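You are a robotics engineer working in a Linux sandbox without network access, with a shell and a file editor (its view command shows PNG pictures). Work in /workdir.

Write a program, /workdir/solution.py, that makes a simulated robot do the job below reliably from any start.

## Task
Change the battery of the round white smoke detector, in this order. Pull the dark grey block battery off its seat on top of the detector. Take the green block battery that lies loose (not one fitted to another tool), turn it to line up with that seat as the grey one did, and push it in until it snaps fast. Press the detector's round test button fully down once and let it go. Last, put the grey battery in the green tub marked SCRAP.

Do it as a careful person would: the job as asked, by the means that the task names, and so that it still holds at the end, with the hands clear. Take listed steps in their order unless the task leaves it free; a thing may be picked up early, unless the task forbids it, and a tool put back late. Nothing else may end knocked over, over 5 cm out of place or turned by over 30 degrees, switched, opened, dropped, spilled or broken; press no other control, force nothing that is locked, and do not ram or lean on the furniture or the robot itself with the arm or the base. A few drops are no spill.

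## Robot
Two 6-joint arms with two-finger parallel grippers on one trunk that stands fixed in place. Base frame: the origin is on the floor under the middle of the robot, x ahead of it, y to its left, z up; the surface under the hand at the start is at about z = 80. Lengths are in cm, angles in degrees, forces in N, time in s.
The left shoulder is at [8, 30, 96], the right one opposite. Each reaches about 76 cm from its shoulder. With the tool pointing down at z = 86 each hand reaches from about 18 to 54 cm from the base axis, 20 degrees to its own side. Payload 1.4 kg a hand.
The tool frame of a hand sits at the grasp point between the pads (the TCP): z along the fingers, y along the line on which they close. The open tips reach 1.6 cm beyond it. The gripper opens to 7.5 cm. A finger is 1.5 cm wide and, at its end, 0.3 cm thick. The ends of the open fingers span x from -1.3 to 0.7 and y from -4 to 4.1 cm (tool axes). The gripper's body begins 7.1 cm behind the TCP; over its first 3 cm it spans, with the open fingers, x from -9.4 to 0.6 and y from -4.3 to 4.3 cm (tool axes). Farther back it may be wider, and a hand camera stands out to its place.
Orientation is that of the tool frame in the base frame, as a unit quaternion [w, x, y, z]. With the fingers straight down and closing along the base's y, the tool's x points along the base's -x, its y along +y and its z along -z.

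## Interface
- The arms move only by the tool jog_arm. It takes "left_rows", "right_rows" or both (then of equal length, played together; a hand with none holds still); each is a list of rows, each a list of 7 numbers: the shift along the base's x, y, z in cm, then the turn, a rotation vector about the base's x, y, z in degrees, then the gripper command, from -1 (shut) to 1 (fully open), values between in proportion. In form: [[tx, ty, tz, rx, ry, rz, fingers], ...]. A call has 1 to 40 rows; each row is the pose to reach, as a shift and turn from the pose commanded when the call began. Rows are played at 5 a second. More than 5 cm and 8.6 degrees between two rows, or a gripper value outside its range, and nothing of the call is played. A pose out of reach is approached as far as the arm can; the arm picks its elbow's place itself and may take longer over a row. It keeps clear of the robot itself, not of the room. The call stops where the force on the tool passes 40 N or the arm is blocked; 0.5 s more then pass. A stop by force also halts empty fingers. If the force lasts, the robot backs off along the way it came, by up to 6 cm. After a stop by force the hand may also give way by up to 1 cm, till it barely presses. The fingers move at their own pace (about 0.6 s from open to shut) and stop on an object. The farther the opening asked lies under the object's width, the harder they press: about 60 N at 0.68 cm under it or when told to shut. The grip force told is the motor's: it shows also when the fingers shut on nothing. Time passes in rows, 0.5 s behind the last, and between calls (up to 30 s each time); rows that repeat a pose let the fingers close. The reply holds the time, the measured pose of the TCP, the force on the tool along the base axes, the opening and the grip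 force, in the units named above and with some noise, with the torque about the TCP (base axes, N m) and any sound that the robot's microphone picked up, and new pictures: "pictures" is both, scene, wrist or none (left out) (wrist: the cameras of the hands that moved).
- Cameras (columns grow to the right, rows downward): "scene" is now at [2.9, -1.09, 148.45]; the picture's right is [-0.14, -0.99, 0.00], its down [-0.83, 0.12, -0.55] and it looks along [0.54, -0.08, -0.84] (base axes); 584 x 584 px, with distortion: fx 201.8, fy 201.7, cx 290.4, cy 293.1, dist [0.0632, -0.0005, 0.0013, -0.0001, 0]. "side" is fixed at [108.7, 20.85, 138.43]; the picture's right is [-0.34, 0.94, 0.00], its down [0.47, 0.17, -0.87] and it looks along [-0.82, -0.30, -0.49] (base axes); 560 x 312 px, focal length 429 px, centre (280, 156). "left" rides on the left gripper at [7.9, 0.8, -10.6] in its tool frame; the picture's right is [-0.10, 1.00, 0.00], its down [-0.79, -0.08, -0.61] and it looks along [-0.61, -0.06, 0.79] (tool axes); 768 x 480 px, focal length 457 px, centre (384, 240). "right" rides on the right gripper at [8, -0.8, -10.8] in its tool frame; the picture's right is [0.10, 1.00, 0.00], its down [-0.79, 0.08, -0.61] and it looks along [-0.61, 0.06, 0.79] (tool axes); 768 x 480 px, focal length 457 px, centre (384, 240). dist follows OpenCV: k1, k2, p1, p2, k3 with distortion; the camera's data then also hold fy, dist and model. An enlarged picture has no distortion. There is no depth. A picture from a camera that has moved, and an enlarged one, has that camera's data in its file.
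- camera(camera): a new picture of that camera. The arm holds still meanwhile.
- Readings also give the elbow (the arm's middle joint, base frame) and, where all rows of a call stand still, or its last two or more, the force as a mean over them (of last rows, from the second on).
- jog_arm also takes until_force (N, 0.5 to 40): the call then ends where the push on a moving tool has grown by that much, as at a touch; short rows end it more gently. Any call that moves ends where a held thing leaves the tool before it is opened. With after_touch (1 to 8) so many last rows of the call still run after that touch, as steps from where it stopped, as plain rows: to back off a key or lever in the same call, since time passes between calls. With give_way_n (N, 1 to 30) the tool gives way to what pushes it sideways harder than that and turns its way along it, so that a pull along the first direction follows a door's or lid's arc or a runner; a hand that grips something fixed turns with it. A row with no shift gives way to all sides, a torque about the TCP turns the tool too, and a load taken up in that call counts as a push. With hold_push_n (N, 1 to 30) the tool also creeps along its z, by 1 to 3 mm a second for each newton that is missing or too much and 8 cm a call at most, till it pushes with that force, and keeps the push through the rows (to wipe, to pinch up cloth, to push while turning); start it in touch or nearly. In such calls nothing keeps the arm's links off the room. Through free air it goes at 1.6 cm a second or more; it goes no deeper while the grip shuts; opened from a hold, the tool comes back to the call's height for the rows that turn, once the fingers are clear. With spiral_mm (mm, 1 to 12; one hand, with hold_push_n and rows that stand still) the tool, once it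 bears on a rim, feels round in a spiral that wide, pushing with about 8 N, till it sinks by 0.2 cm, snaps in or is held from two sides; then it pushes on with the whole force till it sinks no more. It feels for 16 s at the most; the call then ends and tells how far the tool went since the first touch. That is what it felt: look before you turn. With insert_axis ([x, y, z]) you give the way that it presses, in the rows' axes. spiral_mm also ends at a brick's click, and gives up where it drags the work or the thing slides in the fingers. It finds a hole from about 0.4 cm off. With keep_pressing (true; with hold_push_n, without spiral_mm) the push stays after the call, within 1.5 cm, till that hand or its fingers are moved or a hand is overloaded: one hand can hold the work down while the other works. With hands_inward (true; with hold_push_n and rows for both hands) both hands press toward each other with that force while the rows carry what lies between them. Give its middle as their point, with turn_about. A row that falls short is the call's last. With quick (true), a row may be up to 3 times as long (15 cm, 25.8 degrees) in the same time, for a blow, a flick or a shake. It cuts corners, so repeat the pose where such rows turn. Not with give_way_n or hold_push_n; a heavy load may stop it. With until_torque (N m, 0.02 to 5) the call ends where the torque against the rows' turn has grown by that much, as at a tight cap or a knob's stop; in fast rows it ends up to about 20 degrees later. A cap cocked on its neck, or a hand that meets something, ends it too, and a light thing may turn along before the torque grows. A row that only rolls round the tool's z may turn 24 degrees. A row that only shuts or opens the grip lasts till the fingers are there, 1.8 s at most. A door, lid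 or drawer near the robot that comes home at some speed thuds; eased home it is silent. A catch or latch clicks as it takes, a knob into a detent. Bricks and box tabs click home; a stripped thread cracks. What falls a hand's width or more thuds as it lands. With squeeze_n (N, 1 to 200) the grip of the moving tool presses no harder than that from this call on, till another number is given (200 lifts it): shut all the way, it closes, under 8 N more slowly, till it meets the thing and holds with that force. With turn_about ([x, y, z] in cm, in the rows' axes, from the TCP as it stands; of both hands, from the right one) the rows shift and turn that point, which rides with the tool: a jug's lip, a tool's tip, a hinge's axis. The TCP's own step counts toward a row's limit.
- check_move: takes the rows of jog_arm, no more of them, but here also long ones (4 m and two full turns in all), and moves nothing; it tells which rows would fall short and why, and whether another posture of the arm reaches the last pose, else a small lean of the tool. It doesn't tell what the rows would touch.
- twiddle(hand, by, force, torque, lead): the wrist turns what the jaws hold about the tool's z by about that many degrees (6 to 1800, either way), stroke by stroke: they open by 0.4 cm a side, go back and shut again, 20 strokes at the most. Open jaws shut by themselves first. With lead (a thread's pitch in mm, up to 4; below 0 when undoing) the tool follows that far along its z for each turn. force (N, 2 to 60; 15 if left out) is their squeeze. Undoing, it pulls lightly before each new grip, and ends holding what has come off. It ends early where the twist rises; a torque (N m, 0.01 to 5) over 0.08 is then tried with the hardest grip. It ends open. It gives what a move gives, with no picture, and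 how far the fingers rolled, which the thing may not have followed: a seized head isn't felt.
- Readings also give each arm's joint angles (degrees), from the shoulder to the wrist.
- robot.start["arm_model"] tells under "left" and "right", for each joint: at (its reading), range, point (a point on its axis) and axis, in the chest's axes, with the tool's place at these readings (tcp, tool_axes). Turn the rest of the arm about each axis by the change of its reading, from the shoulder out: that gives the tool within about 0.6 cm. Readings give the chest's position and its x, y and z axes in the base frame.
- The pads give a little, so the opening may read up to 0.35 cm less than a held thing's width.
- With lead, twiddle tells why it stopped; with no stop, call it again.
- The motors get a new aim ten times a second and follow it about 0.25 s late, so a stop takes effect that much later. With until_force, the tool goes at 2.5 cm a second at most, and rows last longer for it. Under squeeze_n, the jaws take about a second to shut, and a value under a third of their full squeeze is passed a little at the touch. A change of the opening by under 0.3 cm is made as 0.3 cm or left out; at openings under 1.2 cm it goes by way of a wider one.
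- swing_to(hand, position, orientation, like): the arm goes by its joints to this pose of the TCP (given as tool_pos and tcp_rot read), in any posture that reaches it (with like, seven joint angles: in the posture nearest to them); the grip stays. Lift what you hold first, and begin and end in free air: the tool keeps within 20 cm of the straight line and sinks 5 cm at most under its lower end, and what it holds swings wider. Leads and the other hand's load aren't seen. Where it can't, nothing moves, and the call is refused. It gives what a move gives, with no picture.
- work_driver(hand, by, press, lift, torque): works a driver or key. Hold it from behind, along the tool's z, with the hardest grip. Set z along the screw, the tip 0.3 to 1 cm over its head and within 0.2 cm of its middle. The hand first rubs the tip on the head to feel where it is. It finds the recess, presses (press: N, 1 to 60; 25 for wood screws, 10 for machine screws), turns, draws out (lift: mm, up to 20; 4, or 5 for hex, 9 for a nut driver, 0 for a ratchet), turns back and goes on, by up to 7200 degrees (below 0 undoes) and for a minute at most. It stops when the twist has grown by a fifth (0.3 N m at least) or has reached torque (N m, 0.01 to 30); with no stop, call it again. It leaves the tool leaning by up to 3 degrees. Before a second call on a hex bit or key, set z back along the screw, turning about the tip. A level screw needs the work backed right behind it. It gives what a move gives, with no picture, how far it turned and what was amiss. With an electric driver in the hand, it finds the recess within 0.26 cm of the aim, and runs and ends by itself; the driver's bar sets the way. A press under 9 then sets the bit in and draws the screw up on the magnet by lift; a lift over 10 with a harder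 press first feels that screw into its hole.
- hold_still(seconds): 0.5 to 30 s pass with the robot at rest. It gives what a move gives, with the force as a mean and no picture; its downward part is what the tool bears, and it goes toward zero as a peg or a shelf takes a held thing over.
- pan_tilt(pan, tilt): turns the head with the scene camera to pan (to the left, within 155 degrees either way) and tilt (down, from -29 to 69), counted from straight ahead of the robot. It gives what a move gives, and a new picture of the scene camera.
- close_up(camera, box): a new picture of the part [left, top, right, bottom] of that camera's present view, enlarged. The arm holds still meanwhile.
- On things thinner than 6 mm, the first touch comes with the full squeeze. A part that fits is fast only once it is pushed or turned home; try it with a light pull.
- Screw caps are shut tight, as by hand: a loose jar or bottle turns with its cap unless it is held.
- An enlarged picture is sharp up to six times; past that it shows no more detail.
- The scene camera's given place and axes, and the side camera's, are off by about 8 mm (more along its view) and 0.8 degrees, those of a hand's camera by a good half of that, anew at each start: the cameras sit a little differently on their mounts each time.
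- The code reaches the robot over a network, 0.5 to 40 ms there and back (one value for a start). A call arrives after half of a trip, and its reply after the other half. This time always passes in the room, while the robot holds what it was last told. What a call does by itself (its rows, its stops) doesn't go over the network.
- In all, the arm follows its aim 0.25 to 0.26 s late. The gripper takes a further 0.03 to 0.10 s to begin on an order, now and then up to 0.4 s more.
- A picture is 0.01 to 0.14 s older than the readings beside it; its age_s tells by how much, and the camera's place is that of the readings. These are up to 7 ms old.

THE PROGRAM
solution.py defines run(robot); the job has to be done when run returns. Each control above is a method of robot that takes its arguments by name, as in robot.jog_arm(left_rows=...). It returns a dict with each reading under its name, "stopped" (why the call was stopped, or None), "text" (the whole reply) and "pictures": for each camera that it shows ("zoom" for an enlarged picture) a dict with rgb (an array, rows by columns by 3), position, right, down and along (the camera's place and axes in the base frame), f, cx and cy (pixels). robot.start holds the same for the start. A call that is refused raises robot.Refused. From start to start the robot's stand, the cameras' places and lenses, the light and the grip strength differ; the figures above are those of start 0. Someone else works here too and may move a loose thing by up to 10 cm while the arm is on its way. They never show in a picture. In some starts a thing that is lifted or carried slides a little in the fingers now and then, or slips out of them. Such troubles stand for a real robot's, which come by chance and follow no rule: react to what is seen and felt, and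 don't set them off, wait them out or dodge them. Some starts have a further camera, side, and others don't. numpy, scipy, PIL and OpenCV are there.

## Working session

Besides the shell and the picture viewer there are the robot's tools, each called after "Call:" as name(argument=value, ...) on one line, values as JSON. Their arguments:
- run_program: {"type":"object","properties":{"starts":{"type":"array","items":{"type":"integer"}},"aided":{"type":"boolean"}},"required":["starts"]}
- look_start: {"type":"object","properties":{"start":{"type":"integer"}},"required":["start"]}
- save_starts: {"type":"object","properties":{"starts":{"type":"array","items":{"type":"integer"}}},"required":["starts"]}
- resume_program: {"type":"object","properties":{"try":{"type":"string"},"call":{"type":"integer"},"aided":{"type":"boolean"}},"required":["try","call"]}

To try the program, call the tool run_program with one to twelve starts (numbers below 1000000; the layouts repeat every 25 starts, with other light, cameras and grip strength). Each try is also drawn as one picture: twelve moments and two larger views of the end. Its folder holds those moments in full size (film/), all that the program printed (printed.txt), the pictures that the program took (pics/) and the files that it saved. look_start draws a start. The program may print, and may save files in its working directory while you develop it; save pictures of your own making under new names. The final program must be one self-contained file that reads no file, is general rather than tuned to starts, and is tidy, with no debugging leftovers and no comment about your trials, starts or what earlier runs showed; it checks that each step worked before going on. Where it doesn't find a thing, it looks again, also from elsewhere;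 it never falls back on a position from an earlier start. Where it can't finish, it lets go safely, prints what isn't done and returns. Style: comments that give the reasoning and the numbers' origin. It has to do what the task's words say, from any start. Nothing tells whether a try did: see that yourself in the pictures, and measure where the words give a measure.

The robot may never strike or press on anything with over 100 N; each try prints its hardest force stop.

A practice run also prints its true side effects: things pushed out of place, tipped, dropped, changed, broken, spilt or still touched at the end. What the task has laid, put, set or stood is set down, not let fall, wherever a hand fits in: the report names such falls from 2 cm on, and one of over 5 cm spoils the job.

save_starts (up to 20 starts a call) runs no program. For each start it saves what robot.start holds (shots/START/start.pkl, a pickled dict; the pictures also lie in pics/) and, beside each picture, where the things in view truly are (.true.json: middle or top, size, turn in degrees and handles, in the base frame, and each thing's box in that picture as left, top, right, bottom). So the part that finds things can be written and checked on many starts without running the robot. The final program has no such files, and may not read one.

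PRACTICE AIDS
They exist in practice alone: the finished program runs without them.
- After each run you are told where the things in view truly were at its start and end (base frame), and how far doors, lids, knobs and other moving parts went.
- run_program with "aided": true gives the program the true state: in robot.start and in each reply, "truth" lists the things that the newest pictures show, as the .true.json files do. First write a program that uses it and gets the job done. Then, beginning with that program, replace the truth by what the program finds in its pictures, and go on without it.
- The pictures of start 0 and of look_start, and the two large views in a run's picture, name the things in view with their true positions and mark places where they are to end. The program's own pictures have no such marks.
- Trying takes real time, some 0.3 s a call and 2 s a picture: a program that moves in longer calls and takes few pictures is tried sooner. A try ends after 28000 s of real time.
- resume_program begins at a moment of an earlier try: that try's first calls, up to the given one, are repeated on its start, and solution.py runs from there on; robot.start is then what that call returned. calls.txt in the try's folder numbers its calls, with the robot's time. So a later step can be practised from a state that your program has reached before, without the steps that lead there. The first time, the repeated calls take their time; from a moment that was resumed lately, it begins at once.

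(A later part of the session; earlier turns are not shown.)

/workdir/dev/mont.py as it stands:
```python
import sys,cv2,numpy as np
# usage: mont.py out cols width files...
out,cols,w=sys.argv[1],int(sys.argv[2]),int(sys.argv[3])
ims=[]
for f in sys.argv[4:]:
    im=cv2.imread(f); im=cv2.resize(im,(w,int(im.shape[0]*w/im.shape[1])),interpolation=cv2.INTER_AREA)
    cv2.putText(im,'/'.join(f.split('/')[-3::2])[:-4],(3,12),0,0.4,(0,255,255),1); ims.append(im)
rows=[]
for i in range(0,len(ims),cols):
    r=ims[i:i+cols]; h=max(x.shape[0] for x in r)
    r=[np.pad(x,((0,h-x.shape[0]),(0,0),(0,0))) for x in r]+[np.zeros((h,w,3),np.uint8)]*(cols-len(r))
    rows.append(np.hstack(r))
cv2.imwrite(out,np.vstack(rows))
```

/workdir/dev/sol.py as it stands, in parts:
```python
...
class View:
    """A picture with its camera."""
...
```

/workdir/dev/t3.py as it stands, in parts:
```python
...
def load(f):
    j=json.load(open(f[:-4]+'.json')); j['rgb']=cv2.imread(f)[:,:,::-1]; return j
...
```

```bash
cd /workdir && sed -n 331,600p dev/p3_job.py; cat dev/wrap.py; cat solution.py
```

```text
        self.set_down(arm, place)

    # Step 1: the old battery comes off

    def pin_detector(self):
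        """Press the shut right fingers on the detector's top, clear of button and battery.

        They lean by 45 degrees to come in from the right, under and beside the left hand.
        """
        arm = self.right
        self.retire(self.left)
        self.first_look(arm)
        pins = [by_tip(np.array([-3.3, -0.5, TOP + 0.2]),
                       turn(45 * turn(azimuth * UP) @ -LEFT) @ turn(yaw * UP) @ DOWN)
                for azimuth, yaw in ((72, -5), (60, -5), (85, 5), (50, -15))]
        pin = reachable(pins, lambda pin: arm.margin(self.scene[DETECTOR] @ pin, PIN_FORCE))
        arm.opening = 0.0
        arm.go((self.scene[DETECTOR] @ pin).raised(5))
        arm.go((self.scene[DETECTOR] @ pin).raised(2), 1.5)
        self.see_detector(arm)
        arm.touch_down(self.scene[DETECTOR] @ pin)
        anchor = arm.reading()
        arm.push(anchor, PIN_FORCE)
        return anchor

    def pull_off(self, thing):
        """Pull a battery off the seat; it ends in the left hand, 2 cm over it."""
        arm, scene = self.left, self.scene
        in_detector = scene[DETECTOR].inverse() @ scene[thing]
        way = reachable([Way(1, sign, pitch) for pitch in (25, 30, 35, 40, 15) for sign in (1, -1)],
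                        lambda way: arm.margin(grasp_on(scene[thing], way), lift=3))
        pinned = self.pin_detector()
        self.first_look(arm)
        scene[thing] = scene[DETECTOR] @ in_detector
        self.approach(arm, thing, way)
        self.close_on(arm, thing, way)
        anchor, start = arm.reading(), arm.pose()
        self.link.sounds.clear()
        for pull in range(4, 17, 2):           # by small steps, as the hand leaps when it gives
            arm.push(anchor, -pull)
            if self.link.heard("pop") or arm.pose().p[2] > start.p[2] + 2:
                break
        else:
            raise Setback(f"{thing.name} does not come off")
        arm.go(start.raised(2.0))
        self.right.push(pinned, 0)
        self.right.via(self.right.pose().shifted((-1, -3, 4)))
        self.retire(self.right)

    def take_off_old(self):
        if self.scene.on_seat(OLD):
            self.pull_off(OLD)
        if self.left.held or apart(self.scene[OLD].p, self.scene[DETECTOR].p) < RADIUS + 2:
            self.move_aside(OLD)

    # Step 2: the new battery goes on

    def way_to_fit(self):
        """A grasp that takes the green battery as it lies and also pushes it home; or None."""
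        arm, battery, seat = self.left, self.scene[NEW], self.scene.seat()
        if between(battery.R[:, 2], UP) > 10:
            return None
        return roomiest(
            [Way(1, sign, pitch) for pitch in (HANDY, 30, 15, 40) for sign in (1, -1)],
            lambda way: min(self.room(arm, NEW, battery, grasp_on(battery, way)),
                            arm.margin(grasp_on(seat, way), SNAP_FORCE, lift=2)))

    def take_new(self):
        for _ in range(6):                     # after a tumble it may need two rolls and two turns
            way = self.way_to_fit()
            if way:
                return self.pick(self.left, NEW, way)
            self.move_aside(NEW)
            self.survey()
        raise Setback("the green battery cannot be turned to suit the seat")

    def miss(self, arm):
        """How the held battery lies against the seat, from close-ups of both."""
        arm.see_load()
        body = corners(np.array([RADIUS, RADIUS, TOP / 2])) + TOP / 2 * UP
        self.see_detector(arm, self.scene[DETECTOR].points(body))
        return arm.load() - self.scene.seat()

    def push_home(self, arm):
        """Line the held battery up just over the seat, which grips within 4 mm, and push.

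        The camera judges least well along its view, so further tries shift along the seat.
        """
        def over_seat(height):
            return arm.holding(self.scene.seat() @ Pose(((0, 0, -0.2, 0.2)[pushes % 4], 0, height)))

        self.miss(arm)
        pushes = 0
        for _ in range(9):
            arm.settle(over_seat(0.8), 0.1, 0.5)
            if self.miss(arm)[2] < 0.1 and pushes:             # the detector has come up with it
                return arm.touch_down(arm.holding(self.scene.seat()))
            arm.settle(over_seat(0.55), 0.08, 0.5)
            arm.go(over_seat(0.1), 0.3)
            miss = self.miss(arm)
            if np.linalg.norm(miss[:2]) < 0.3 + 0.05 * pushes and np.linalg.norm(miss[3:]) < 2.5:
                anchor, pushes = arm.reading(), pushes + 1
                self.link.sounds.clear()
                arm.push(anchor, SNAP_FORCE + pushes - 1)
                arm.push(anchor, 1)
                if self.link.heard("snap"):
                    return None
        raise Setback("the green battery does not snap fast")

    def is_fitted(self):
        askew = np.linalg.norm((self.scene[NEW] - self.scene.seat())[3:])
        return self.snapped and self.scene.on_seat(NEW) and askew < 6

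    def fit_new(self):
        arm = self.left
        if self.is_fitted():
            return
        self.take_off_old()
        if self.snapped and self.scene.on_seat(NEW):
            self.pull_off(NEW)
        else:
            self.take_new()
        self.snapped = False
        self.carry(arm, self.scene.seat())
        self.push_home(arm)
        self.snapped = True
        self.release(arm)
        self.see_detector(arm)
        self.scene[NEW] = self.scene.seat()
        self.see_battery(arm, NEW, NEAR, 1.5)
        if not self.is_fitted():
            raise Setback("the green battery does not sit in line with the seat")

    # Step 3: the test button

    def press_button(self):
        """One stroke from well above: the button is light, so any correction near it is a press."""
        arm, scene = self.left, self.scene
        if self.pressed:
            return

        def on_button(axes):
            # The lower edge of the leaning tips goes on the button's middle.
            return Pose(scene[DETECTOR].points(BUTTON) - axes @ FINGER[3], axes)

        def is_down():
            self.see_detector(arm)
            tip = arm.pose().points(FINGER[3]) - scene[DETECTOR].points(BUTTON)
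            return np.linalg.norm(tip[:2]) < 0.8 and tip[2] < -0.25    # it travels 4 mm

        self.call_up(arm)
        axes = reachable([turn(yaw * UP) @ pitched(pitch)
                          for yaw in (0, -20, 20, -40) for pitch in (25, 32, 40)],
                         lambda axes: arm.margin(on_button(axes), BUTTON_FORCE, lift=2))
        self.travel(arm, on_button(axes).shifted((-3, 0, 4.5)))
        self.see_detector(arm)
        arm.opening = 0.0
        arm.via(on_button(axes).raised(2.5))
        self.link.sounds.clear()
        try:
            arm.settle(on_button(axes).raised(1.7), 0.2)
            arm.go(on_button(axes), 0.5)
            anchor = arm.reading()
            for force in (BUTTON_FORCE, 1.5 * BUTTON_FORCE):
                arm.push(anchor, force)
                self.pressed = self.link.heard("click") or is_down()
                if self.pressed:
                    break
            arm.push(anchor, 0)                # or the slanting aim would drag the detector along
            arm.via(on_button(axes).raised(4), 1.5)
        finally:
            self.pressed |= self.link.heard("click")           # whatever else, never a second time
        if not self.pressed:
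            raise Setback("the button did not go down")

    # Step 4: the old battery goes in the tub

    def pick_from_tub(self, arm):
        """A battery that has slipped into the tub is taken up again, to be set down properly."""
        way = self.way_to_take(arm, OLD, self.scene[OLD])
        if not way:
            raise Setback("the grey battery fell into the tub, where the fingers cannot get at it")
        # The rim would hide it from close by, so the last look is from above that.
        self.travel(arm, grasp_on(self.scene[OLD], way) @ Pose((-1.5, 0, -9)))
        in_tub = self.scene[SCRAP].inverse() @ self.scene[OLD]
        self.see_tub(arm)
        self.scene[OLD] = self.scene[SCRAP] @ in_tub
        self.see_battery(arm, OLD, ROUGH, 2)
        arm.opening = 2 * BATTERY[way.axis] + PLAY
        arm.settle(grasp_on(self.scene[OLD], way).raised(7.5), 0.2)
        self.close_on(arm, OLD, way)

    def scrap_old(self):
        arm, scene = self.right, self.scene
        self.scrapped &= scene.in_tub(scene[OLD].p)
        if self.scrapped:
            return
        if scene.in_tub(scene[OLD].p):
            self.pick_from_tub(arm)
        else:
            if not self.way_to_take(arm, OLD, scene[OLD]):
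                self.move_aside(OLD)
            self.pick(arm, OLD, self.way_to_take(arm, OLD, scene[OLD]))
        # In the tub's axes, on the middle of its floor. A lower camera would meet the rim.
        poses = [Pose(R=turn(yaw * UP) @ pitched(HANDY) @ arm.grasp.R)
                 for yaw in (0, 20, -20, 45, -45, 90, -90)]
        lying = reachable([pose.raised(TUB_FLOOR - TUB[2] + extent(pose, UP)) for pose in poses],
                          lambda pose: arm.margin(arm.holding(scene[SCRAP] @ pose), lift=9))
        self.carry(arm, scene[SCRAP] @ lying.shifted(AHEAD))
        view = self.see_tub(arm)
        fingers = arm.holding(lying).points(both_fingers(arm.width() + PLAY))
        place = scene[SCRAP] @ lying.shifted(scene.free_floor(view, lying, fingers))
        over = arm.holding(place.raised(8.5))
        arm.via(over, 2)
        self.set_down(arm, place)
        self.scrapped = True
        arm.via(over.shifted((-2, 0, 1.5)))
        if not scene.find_in_tub(self.see_tub(arm)):
            raise Setback("the grey battery does not show in the tub")

    # The whole

    def let_go(self):
        """Take any push off, and put a held battery back where it came from."""
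        for arm in self.arms:
            if np.linalg.norm(arm.aim.p - arm.reading().p) > 1.5:
                arm.command(arm.reading())
        for arm in self.arms:
            if not arm.held:
                if arm.opening == 0 and arm.width() > 1:
                    arm.fingers(min(arm.width() + PLAY, OPEN))
            elif np.linalg.norm(self.scene[arm.held].p - arm.load().p) < 0.5:
                self.release(arm)
            else:
                self.carry(arm, self.scene[arm.held])
                self.set_down(arm, self.scene[arm.held])

    def work(self):
        steps = [("pull off the grey battery", self.take_off_old),
                 ("snap in the green battery", self.fit_new),
                 ("press the test button", self.press_button),
                 ("put the grey battery in the tub", self.scrap_old)]
        surveyed, setbacks = False, 0
        while steps and setbacks < SETBACKS:
            try:
                self.let_go()
                if not surveyed:
                    self.survey()
                    surveyed = True
                steps[0][1]()
                print("done:", steps.pop(0)[0])
            except (Setback, ValueError, cv2.error) as setback:    # the last two: a useless picture
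                print("setback:", setback)
                surveyed, setbacks = surveyed and isinstance(setback, Surprise), setbacks + 1
        try:
            self.let_go()
            for arm in self.arms:
                self.retire(arm)
        except Setback as setback:
            print("setback:", setback)
        for name, _ in steps:
            print("NOT DONE:", name)


def run(robot):
    Job(robot).work()
"""dev wrapper: logs to log.txt, saves overlays"""
import sys, time, traceback, pickle, os; sys.path.insert(0,'/workdir/dev')
import numpy as np, cv2, sol as S, dbg
np.set_printoptions(precision=2,suppress=True,linewidth=220)
TM={}; LOG=None; N=[0]; J=[None]; T={}; CALLS=[0]; LINK=[None]; KEEP=[]
def log(*a): print(*a,file=LOG,flush=True)
def hook(cls,name,after=None,before=None):
    f=getattr(cls,name)
    def g(*a,**k):
        if before: before(*a,**k)
        r=f(*a,**k)
        if after: after(r,*a,**k)
        return r
    setattr(cls,name,g)
def clock(): return f"[{CALLS[0]} t{LINK[0].readings['clock'] if LINK[0] else 0:.0f}]"
def on_call(r,self,control,**k):
    LINK[0]=self
    CALLS[0]+=1; TM[control]=TM.get(control,0)+time.time()-TM['t']; TM['n'+control]=TM.get('n'+control,0)+1
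    for t in r.get('truth',[]) or []: T[t['name']]=t
    for l in r.get('text','').split('\n'):
        if l.startswith('heard'): log(clock(),l)
    if r.get('stopped'): log(clock(),'STOPPED',r['stopped'])
def tr(n):
    t=T.get(n); return f"{t['centre']} y{t['yaw']} t{t['tilt']}" if t else ''
NAMES={'the smoke detector':'smoke detector','the grey battery':'grey block battery','the green battery':'green block battery','the scrap tub':'green offcut tub'}
def save(view,thing,pose):
    N[0]+=1; cv2.imwrite(f'o{N[0]:03d}.jpg',dbg.overlay(S,view,[(thing,pose)])); return f'o{N[0]:03d}'
def ps(p): return f"{p.p} {S.angles(p.R).round(1)}"
def on_locate(r,view,thing,guess,spread,radius): log(clock(),'  locate',thing.name[4:],f'{r.share:.2f}/{r.shown:.2f}',ps(r.pose),'d',(r.pose-guess).round(1),'| true',tr(NAMES[thing.name]),save(view,thing,r.pose))
def on_above(r,self,view,thing,point): log(clock(),'  above',thing.name[4:],f'{r.share:.2f}/{r.shown:.2f}',ps(r.pose),'| true',tr(NAMES[thing.name]),save(view,thing,r.pose))
def on_arm(tag):
    def f(r,arm,*a,**k):
        tgt=a[0] if a and isinstance(a[0],S.Pose) else None
        e='' if tgt is None else ((arm.reading()-tgt) if tag=='push' else (arm.pose()-tgt))
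        log(clock(),'  ',tag,arm.name[0],[x for x in a if np.isscalar(x)],arm.pose().p,'err',e,'F',arm.link.readings[arm.name+'_contact_force'],'w',arm.width())
    return f
def on_miss(r,job,arm):
    g,d=T.get('green block battery'),T.get('smoke detector'); t=''
    if g and d:
        D=S.level(d['centre'],d['yaw']); tm=D.local(np.array(g['centre']))-[0,2,3.95-(d['centre'][2]-80)]
        t=f"true {D.R@tm} yaw {g['yaw']-d['yaw']:.1f} tilt {g['tilt']}"
    log(clock(),'  MISS',r,t)
def show(x):
    if isinstance(x,S.Pose): return ps(x)
    if isinstance(x,S.Way): return tuple(x)
    return getattr(x,'name',None) or x
STEPS=('survey','pin_detector','pull_off','move_aside','take_new','push_home','fit_new','press_button','scrap_old','pick','close_on','pick_from_tub','peer_into_tub','seek','carry','release','let_go')
def install():
    hook(S.Link,'call',on_call,lambda *a,**k: TM.__setitem__('t',time.time())); hook(S,'locate',on_locate); hook(S.Scene,'fit_near',on_above)
    for n in ('settle','touch_down','push','fingers'): hook(S.Arm,n,on_arm(n))
    hook(S.Arm,'take_in',lambda r,a,p: a.width()>7.4 and log(clock(),'  mount',a.name,f'{a.mount.share:.2f}',ps(a.mount.pose)))
    hook(S.Arm,'align',lambda r,a,*x: log(clock(),'    align',a.name,a.offset,S.angles(a.twist).round(1)))
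    hook(S.Scene,'oriented',lambda r,s,v,b: log(clock(),'    oriented',ps(r)))
    hook(S.Scene,'find_in_tub',lambda r,s,v: log(clock(),'    find_in_tub',r,s[S.OLD].p if r else '',tr('grey block battery')))
    hook(S.Scene,'free_floor',lambda r,*a: log(clock(),'    free_floor',r))
    hook(S.Job,'miss',on_miss)
    hook(S.Job,'__init__',before=lambda j,r: J.__setitem__(0,j))
    for n in STEPS: hook(S.Job,n,before=lambda j,*a,n=n,**k: log(clock(),n,[show(x) for x in a]))
    S.print=lambda *a: (print(*a),log(clock(),'>>',*a))
def run(robot,main=None):
    global LOG
    LOG=open('log.txt','w'); install(); t=time.time()
    try: (main or S.run)(robot)
    except Exception:
        log(traceback.format_exc()); raise
    finally: log(clock(),'END real',round(time.time()-t),{k:round(v) for k,v in TM.items() if k!='t'})

def resumed(robot,start,opening=(7.5,7.5),mounts=None):
    """a Job on a resumed try"""
    s0=pickle.load(open(f'/workdir/shots/{start}/start.pkl','rb'))
    st=dict(robot.start)
    if 'left_tool_pos' not in st: st=dict(robot.hold_still(seconds=0.5))
    class Fake:
        def __getattr__(s,n): return s0 if n=='start' else getattr(robot,n)
    j=S.Job(Fake())
    j.link.readings={**s0,**st}
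    for arm,o in zip(j.arms,opening): arm.aim=arm.reading(); arm.opening=o
    return j
import sys; sys.path.insert(0,'/workdir/dev')
import wrap, numpy as np
from wrap import S
S.SETBACKS=5
def main(robot):
    j=wrap.resumed(robot,10,(7.5,0)); arm=j.right
    arm.offset=np.array([0.95,-0.93,-0.97]); arm.twist=S.turn(np.array([-6.4,1.1,-1.]))
    j.snapped=j.pressed=True
    j.scene[S.OLD]=S.level((43.5,-4.8,80.85))
    j.work()
def run(robot): wrap.run(robot,main)
```

```bash
cd /workdir && head -40 runs/030_start10/log.txt | cut -c1-230; python3 dev/mont.py view/a.jpg 3 520 runs/030_start10/o010.jpg runs/030_start10/o011.jpg runs/030_start10/o012.jpg runs/030_start10/o014.jpg runs/030_start10/o017.jpg runs/030_start10/o021.jpg; ls runs/030_start10/pics | head -60
```

```text
[0 t0]   mount left 0.96 [-0.58  0.23  0.37] [-0.5 -0.7 -0.8]
[0 t0]   mount right 0.98 [ 0.25 -0.29  0.16] [0.6 0.7 0.8]
[1 t173] let_go []
[1 t173] survey []
[4 t177]   above smoke detector 0.88/1.00 [45.42  5.64 80.  ] [0. 0. 1.] | true [45.0, 5.1, 81.5] y1.0 t0 o001
[5 t177]   above scrap tub 1.00/1.00 [ 47.53 -22.87  83.5 ] [0.  0.  0.3] | true [47.0, -23.0, 83.5] y-90.0 t0 o002
[6 t177]   above grey battery 0.28/1.00 [46.27 -2.13 81.3 ] [ 73.5 -62.2 -62.2] | true [45.4, -15.4, 81.2] y3.0 t180 o003
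[7 t177]   locate grey battery 0.73/1.00 [66.46 17.24 81.87] [  3.2 -13.6  -3.2] d [  0.6  -0.2   0.6   3.  -13.4  -3.4] | true [45.4, -15.4, 81.2] y3.0 t180 o004
[7 t177]   above grey battery 0.73/1.00 [67.42 17.5  80.85] [ 0.   0.  -3.2] | true [45.4, -15.4, 81.2] y3.0 t180 o005
[8 t177]   locate grey battery 0.70/1.00 [66.92 17.33 81.49] [  1.6 -10.7  -2.5] d [  0.4  -0.1   0.3   1.6 -10.6  -2.1] | true [45.4, -15.4, 81.2] y3.0 t180 o006
[8 t177]   above grey battery 0.70/1.00 [67.52 17.5  80.85] [ 0.   0.  -2.5] | true [45.4, -15.4, 81.2] y3.0 t180 o007
[9 t177]   above grey battery 1.00/0.32 [ 44.02 -19.66  80.85] [ -0.    0.  -91.3] | true [45.4, -15.4, 81.2] y3.0 t180 o008
[10 t177]   above grey battery 0.00/0.00 [ 43.5  -17.66  81.3 ] [ 73.4 -62.5 -62.5] | true [45.4, -15.4, 81.2] y3.0 t180 o009
[11 t177]   above grey battery 0.00/0.00 [ 45.11 -36.04  81.3 ] [ 89.  -15.9 -15.9] | true [45.4, -15.4, 81.2] y3.0 t180 o010
[11 t177] peer_into_tub []
[13 t187]   mount right 0.98 [ 0.25 -0.29  0.16] [0.6 0.7 0.8]
[13 t187]   locate scrap tub 0.82/0.52 [ 48.42 -24.7   82.91] [ 0.6  0.4 -0.2] d [ 0.9 -1.8 -0.6  0.6  0.4 -0.5] | true [47.0, -23.0, 83.5] y-90.0 t0 o011
[13 t187]     align right [ 0.89 -0.83 -0.42] [-7.   0.7 -1. ]
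[13 t187]   locate grey battery 0.78/1.00 [ 47.56 -22.43  81.56] [-13.   85.2  15. ] d [ 0.1 -0.   0.5 -3.7  0.8  2.2] | true [45.4, -15.4, 81.2] y3.0 t180 o012
[13 t187]   locate grey battery 0.75/1.00 [ 51.1  -22.62  80.6 ] [-24.2  81.9  30.9] d [ 0.3 -0.3 -0.3  0.  -5.5  4.9] | true [45.4, -15.4, 81.2] y3.0 t180 o013
[13 t187]   locate grey battery 0.79/1.00 [ 47.48 -22.38  81.19] [-8.8 88.1 19.9] d [-3.1 -0.2  0.3  1.5 -2.3  2.8] | true [45.4, -15.4, 81.2] y3.0 t180 o014
[13 t187]   locate grey battery 0.69/1.00 [ 47.44 -24.07  81.05] [ 29.6  84.6 -21.3] d [-0.1  0.  -0.3  3.1  0.9 -3.5] | true [45.4, -15.4, 81.2] y3.0 t180 o015
[13 t187]     find_in_tub True [ 47.48 -22.38  81.19] [45.4, -15.4, 81.2] y3.0 t180
[15 t192]   above green battery 1.00/1.00 [45.46  7.68 83.85] [ 0.  -0.   0.5] | true [45.0, 7.1, 83.9] y0.0 t0 o016
[15 t192]     oriented [45.46  7.68 83.85] [ 0.  -0.   0.5]
[15 t192] >> done: pull off the grey battery
[15 t192] let_go []
[15 t192] fit_new []
[15 t192] >> done: snap in the green battery
[15 t192] let_go []
[15 t192] press_button []
[15 t192] >> done: press the test button
[15 t192] let_go []
[15 t192] scrap_old []
[15 t192] pick_from_tub ['right']
[17 t197]   mount right 0.98 [ 0.25 -0.29  0.16] [0.6 0.7 0.8]
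[17 t197]   locate scrap tub 1.00/0.41 [ 48.43 -24.29  83.55] [-1.  -0.6  2.3] d [ 0.   0.4  0.  -1.  -0.6  2.5] | true [47.0, -23.0, 83.5] y-90.0 t0 o017
[17 t197]     align right [ 0.97 -0.95 -0.45] [-6.   1.4 -1. ]
[18 t197]   mount right 0.98 [ 0.25 -0.29  0.16] [0.6 0.7 0.8]
[18 t197]   locate grey battery 0.42/1.00 [ 47.22 -22.2   81.05] [-13.2  88.5  22.7] d [-0.2 -0.2 -0.1 -1.1  0.3  2.1] | true [45.4, -15.4, 81.2] y3.0 t180 o018
173_scene.json
173_scene.png
175_zoom.json
175_zoom.png
176_zoom.json
176_zoom.png
177_zoom.json
177_zoom.png
178_zoom.json
178_zoom.png
179_zoom.json
179_zoom.png
180_zoom.json
180_zoom.png
181_zoom.json
181_zoom.png
182_zoom.json
182_zoom.png
183_zoom.json
183_zoom.png
186_right.json
186_right.png
188_zoom.json
188_zoom.png
190_right.json
190_right.png
191_right.json
191_right.png
194_zoom.json
194_zoom.png
195_zoom.json
195_zoom.png
196_zoom.json
196_zoom.png
197_zoom.json
197_zoom.png
198_zoom.json
198_zoom.png
199_zoom.json
199_zoom.png
200_zoom.json
200_zoom.png
201_zoom.json
201_zoom.png
202_zoom.json
202_zoom.png
205_right.json
205_right.png
207_zoom.json
207_zoom.png
209_right.json
209_right.png
210_right.json
210_right.png
213_zoom.json
213_zoom.png
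214_zoom.json
214_zoom.png
215_zoom.json
215_zoom.png
```

View /workdir/view/a.jpg

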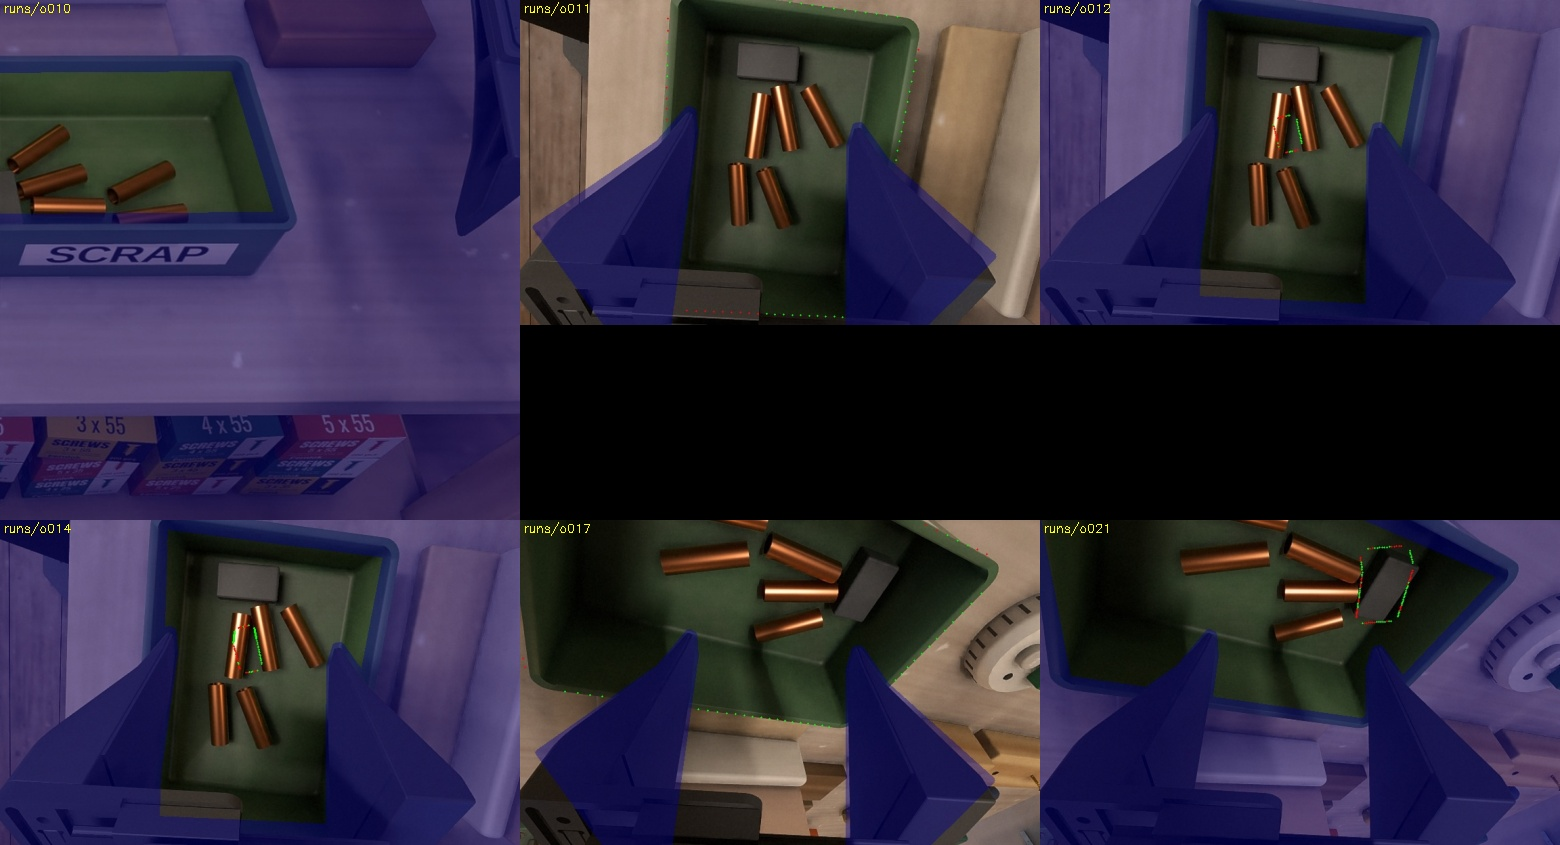

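```bash
cd /workdir && cat dev/t3.py | head -30; cat dev/t8.py | head -40; python3 - <<'E'
import sys; sys.path.insert(0,'dev')
import numpy as np, cv2, sol as S
from t3 import load
ims=[]
for f in ['runs/030_start10/pics/186_right.png','runs/030_start10/pics/190_right.png']:
    v=S.View.of(load(f))
    for c in ('green','colour'):
        ch=v.channels[c]
        im=cv2.applyColorMap(np.clip((ch+1)/2*255 if c=='green' else ch/1.5*255,0,255).astype(np.uint8),cv2.COLORMAP_JET)
        ims.append(im)
    print(f, [ (n,v.rgb[y-3:y+3,x-3:x+3].reshape(-1,3).mean(0).round(), v.channels['green'][y,x].round(2), v.channels['colour'][y,x].round(2)) for n,(x,y) in dict(bat=(365,92),floor=(450,290),floor2=(460,90),wall=(560,100),pipe=(390,170)).items()])
cv2.imwrite('view/a.jpg',np.vstack([np.hstack(ims[:2]),np.hstack(ims[2:])]))
E
```

```text
import sys,glob,json,re; sys.path.insert(0,'/workdir/dev')
import numpy as np, cv2, sol as S
np.set_printoptions(precision=2,suppress=True,linewidth=200)
def load(f):
    j=json.load(open(f[:-4]+'.json')); j['rgb']=cv2.imread(f)[:,:,::-1]; return j
LAY=[(50,10),(50,0),(45,5),(50,5)]
def lay(s): s%=25; return np.array((*LAY[1 if s==24 else s%4],80.))
if __name__=='__main__':
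  for d in sorted(glob.glob('/workdir/runs/02[012]_*')):
    s=int(d.split('start')[1]); det=lay(s); z=sorted(glob.glob(d+'/pics/*zoom.png'))
    out=[]
    for f,thing,p in ((z[1],S.DETECTOR,det),(z[2],S.SCRAP,det+(2,-28,3.5))):
        v=S.View.of(load(f)); u=S.unit(p-v.camera.p)
        if s==4 and thing is S.SCRAP: continue
        fits=[S.refine(v,thing,g,(5,5,5,1,1,2)) for g in S.search(v,thing,[S.Pose(p+k*u) for k in np.arange(-6,6.1,1)],4)[:5]]
        b=S.best(fits); out.append(f"{b.share:.2f} range err {(b.pose.p-p)@u:5.2f} of {np.linalg.norm(p-v.camera.p):.0f} d {b.pose.p-p} {S.angles(b.pose.R).round(1)}")
    print(s,*out,sep='  | ')
from t3 import *
fs=['/workdir/runs/024_start10/pics/174_right.png']+[sorted(glob.glob(f'/workdir/runs/{d}/pics/*right.png'))[-1] for d in ('022_start0','022_start3','022_start8','022_start11','023_start7','021_start2','022_start12')]
rows=[]
for f in fs:
    im=cv2.imread(f); r,g,b=cv2.split(cv2.GaussianBlur(im[:,:,::-1].astype(np.float32),(0,0),.7)); s=r+g+b+60
    gr=3*(g-.65*r-.35*b)/s; ye=3*(0.5*(r+g)-b)/s; 
    gb=3*(np.maximum(g,0.8*r)-b)/s
    ch=3*(np.maximum(np.maximum(r,g),b)-np.minimum(np.minimum(r,g),b))/s
    t=[cv2.resize(im,(480,300))]+[cv2.resize(cv2.applyColorMap(np.clip((x+.2)*255/1.0,0,255).astype(np.uint8),cv2.COLORMAP_VIRIDIS),(480,300)) for x in (np.abs(gr),gb,ch)]
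    rows.append(np.hstack(t)[:200])
cv2.imwrite('/workdir/view/a.jpg',np.vstack(rows))
runs/030_start10/pics/186_right.png [('bat', array([83., 77., 73.]), np.float32(0.03), np.float32(0.05)), ('floor', array([38., 45., 29.]), np.float32(-0.17), np.float32(0.45)), ('floor2', array([75., 79., 63.]), np.float32(-0.09), np.float32(0.29)), ('wall', array([54., 70., 44.]), np.float32(-0.26), np.float32(0.56)), ('pipe', array([214., 148.,  96.]), np.float32(0.15), np.float32(0.74))]
runs/030_start10/pics/190_right.png [('bat', array([37., 19.,  4.]), np.float32(0.21), np.float32(1.13)), ('floor', array([57., 73., 46.]), np.float32(-0.25), np.float32(0.57)), ('floor2', array([102.,  42.,  14.]), np.float32(0.45), np.float32(1.72)), ('wall', array([10., 14.,  6.]), np.float32(-0.16), np.float32(0.43)), ('pipe', array([54., 33., 12.]), np.float32(0.11), np.float32(1.06))]
```

View /workdir/view/a.jpg

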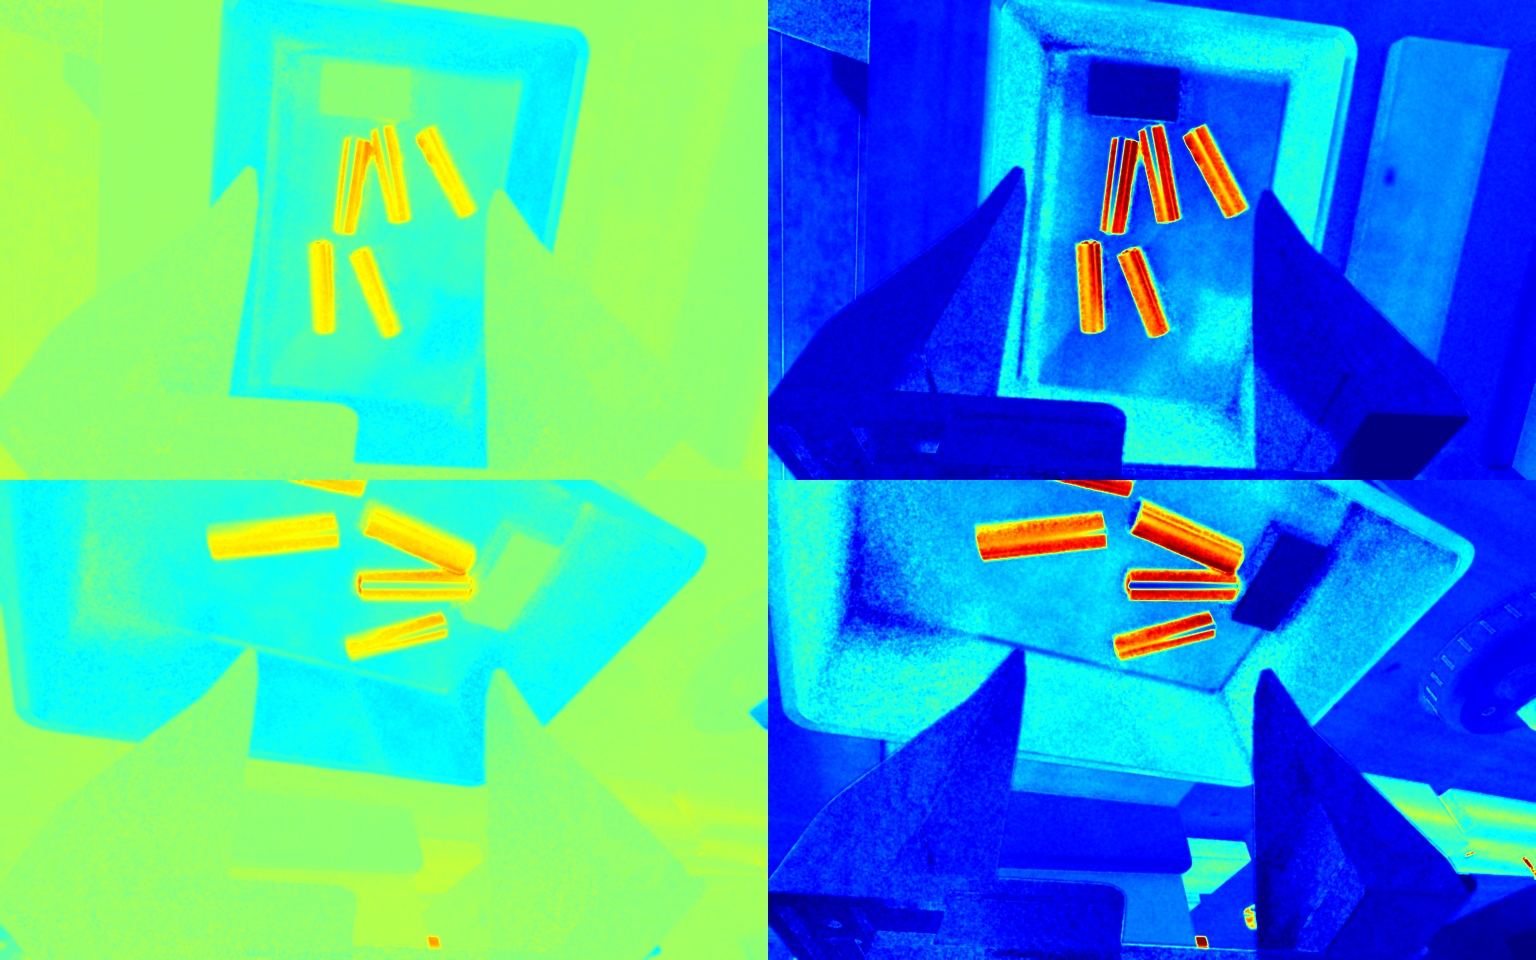

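```bash
cd /workdir && cat > dev/t9.py <<'E'
from t3 import *
fs=['/workdir/runs/030_start10/pics/186_right.png','/workdir/runs/030_start10/pics/190_right.png']+[sorted(glob.glob(f'/workdir/runs/{d}/pics/*right.png'))[-1] for d in ('022_start0','022_start3','022_start8','022_start9','022_start11','023_start7','021_start2','022_start12')]
rows=[]
for f in fs:
    im=cv2.imread(f); r,g,b=cv2.split(cv2.GaussianBlur(im[:,:,::-1].astype(np.float32),(0,0),.7)); s=r+g+b
    a=5*(np.maximum(g,0.8*r)-b)/(s+60)
    c=5*(np.maximum(g,0.8*r)-b)/(s+15)
    d=5*(np.maximum(g,0.8*r)-np.minimum(b,r))/(s+15)
    t=[cv2.resize(im,(400,250))]+[cv2.resize(cv2.applyColorMap(np.clip((x+.2)*255/1.0,0,255).astype(np.uint8),cv2.COLORMAP_JET),(400,250)) for x in (a,c,d)]
    rows.append(np.hstack(t)[:170])
cv2.imwrite('/workdir/view/a.jpg',np.vstack(rows))
E
cd dev && python3 t9.py
```

```text
(no output)
```

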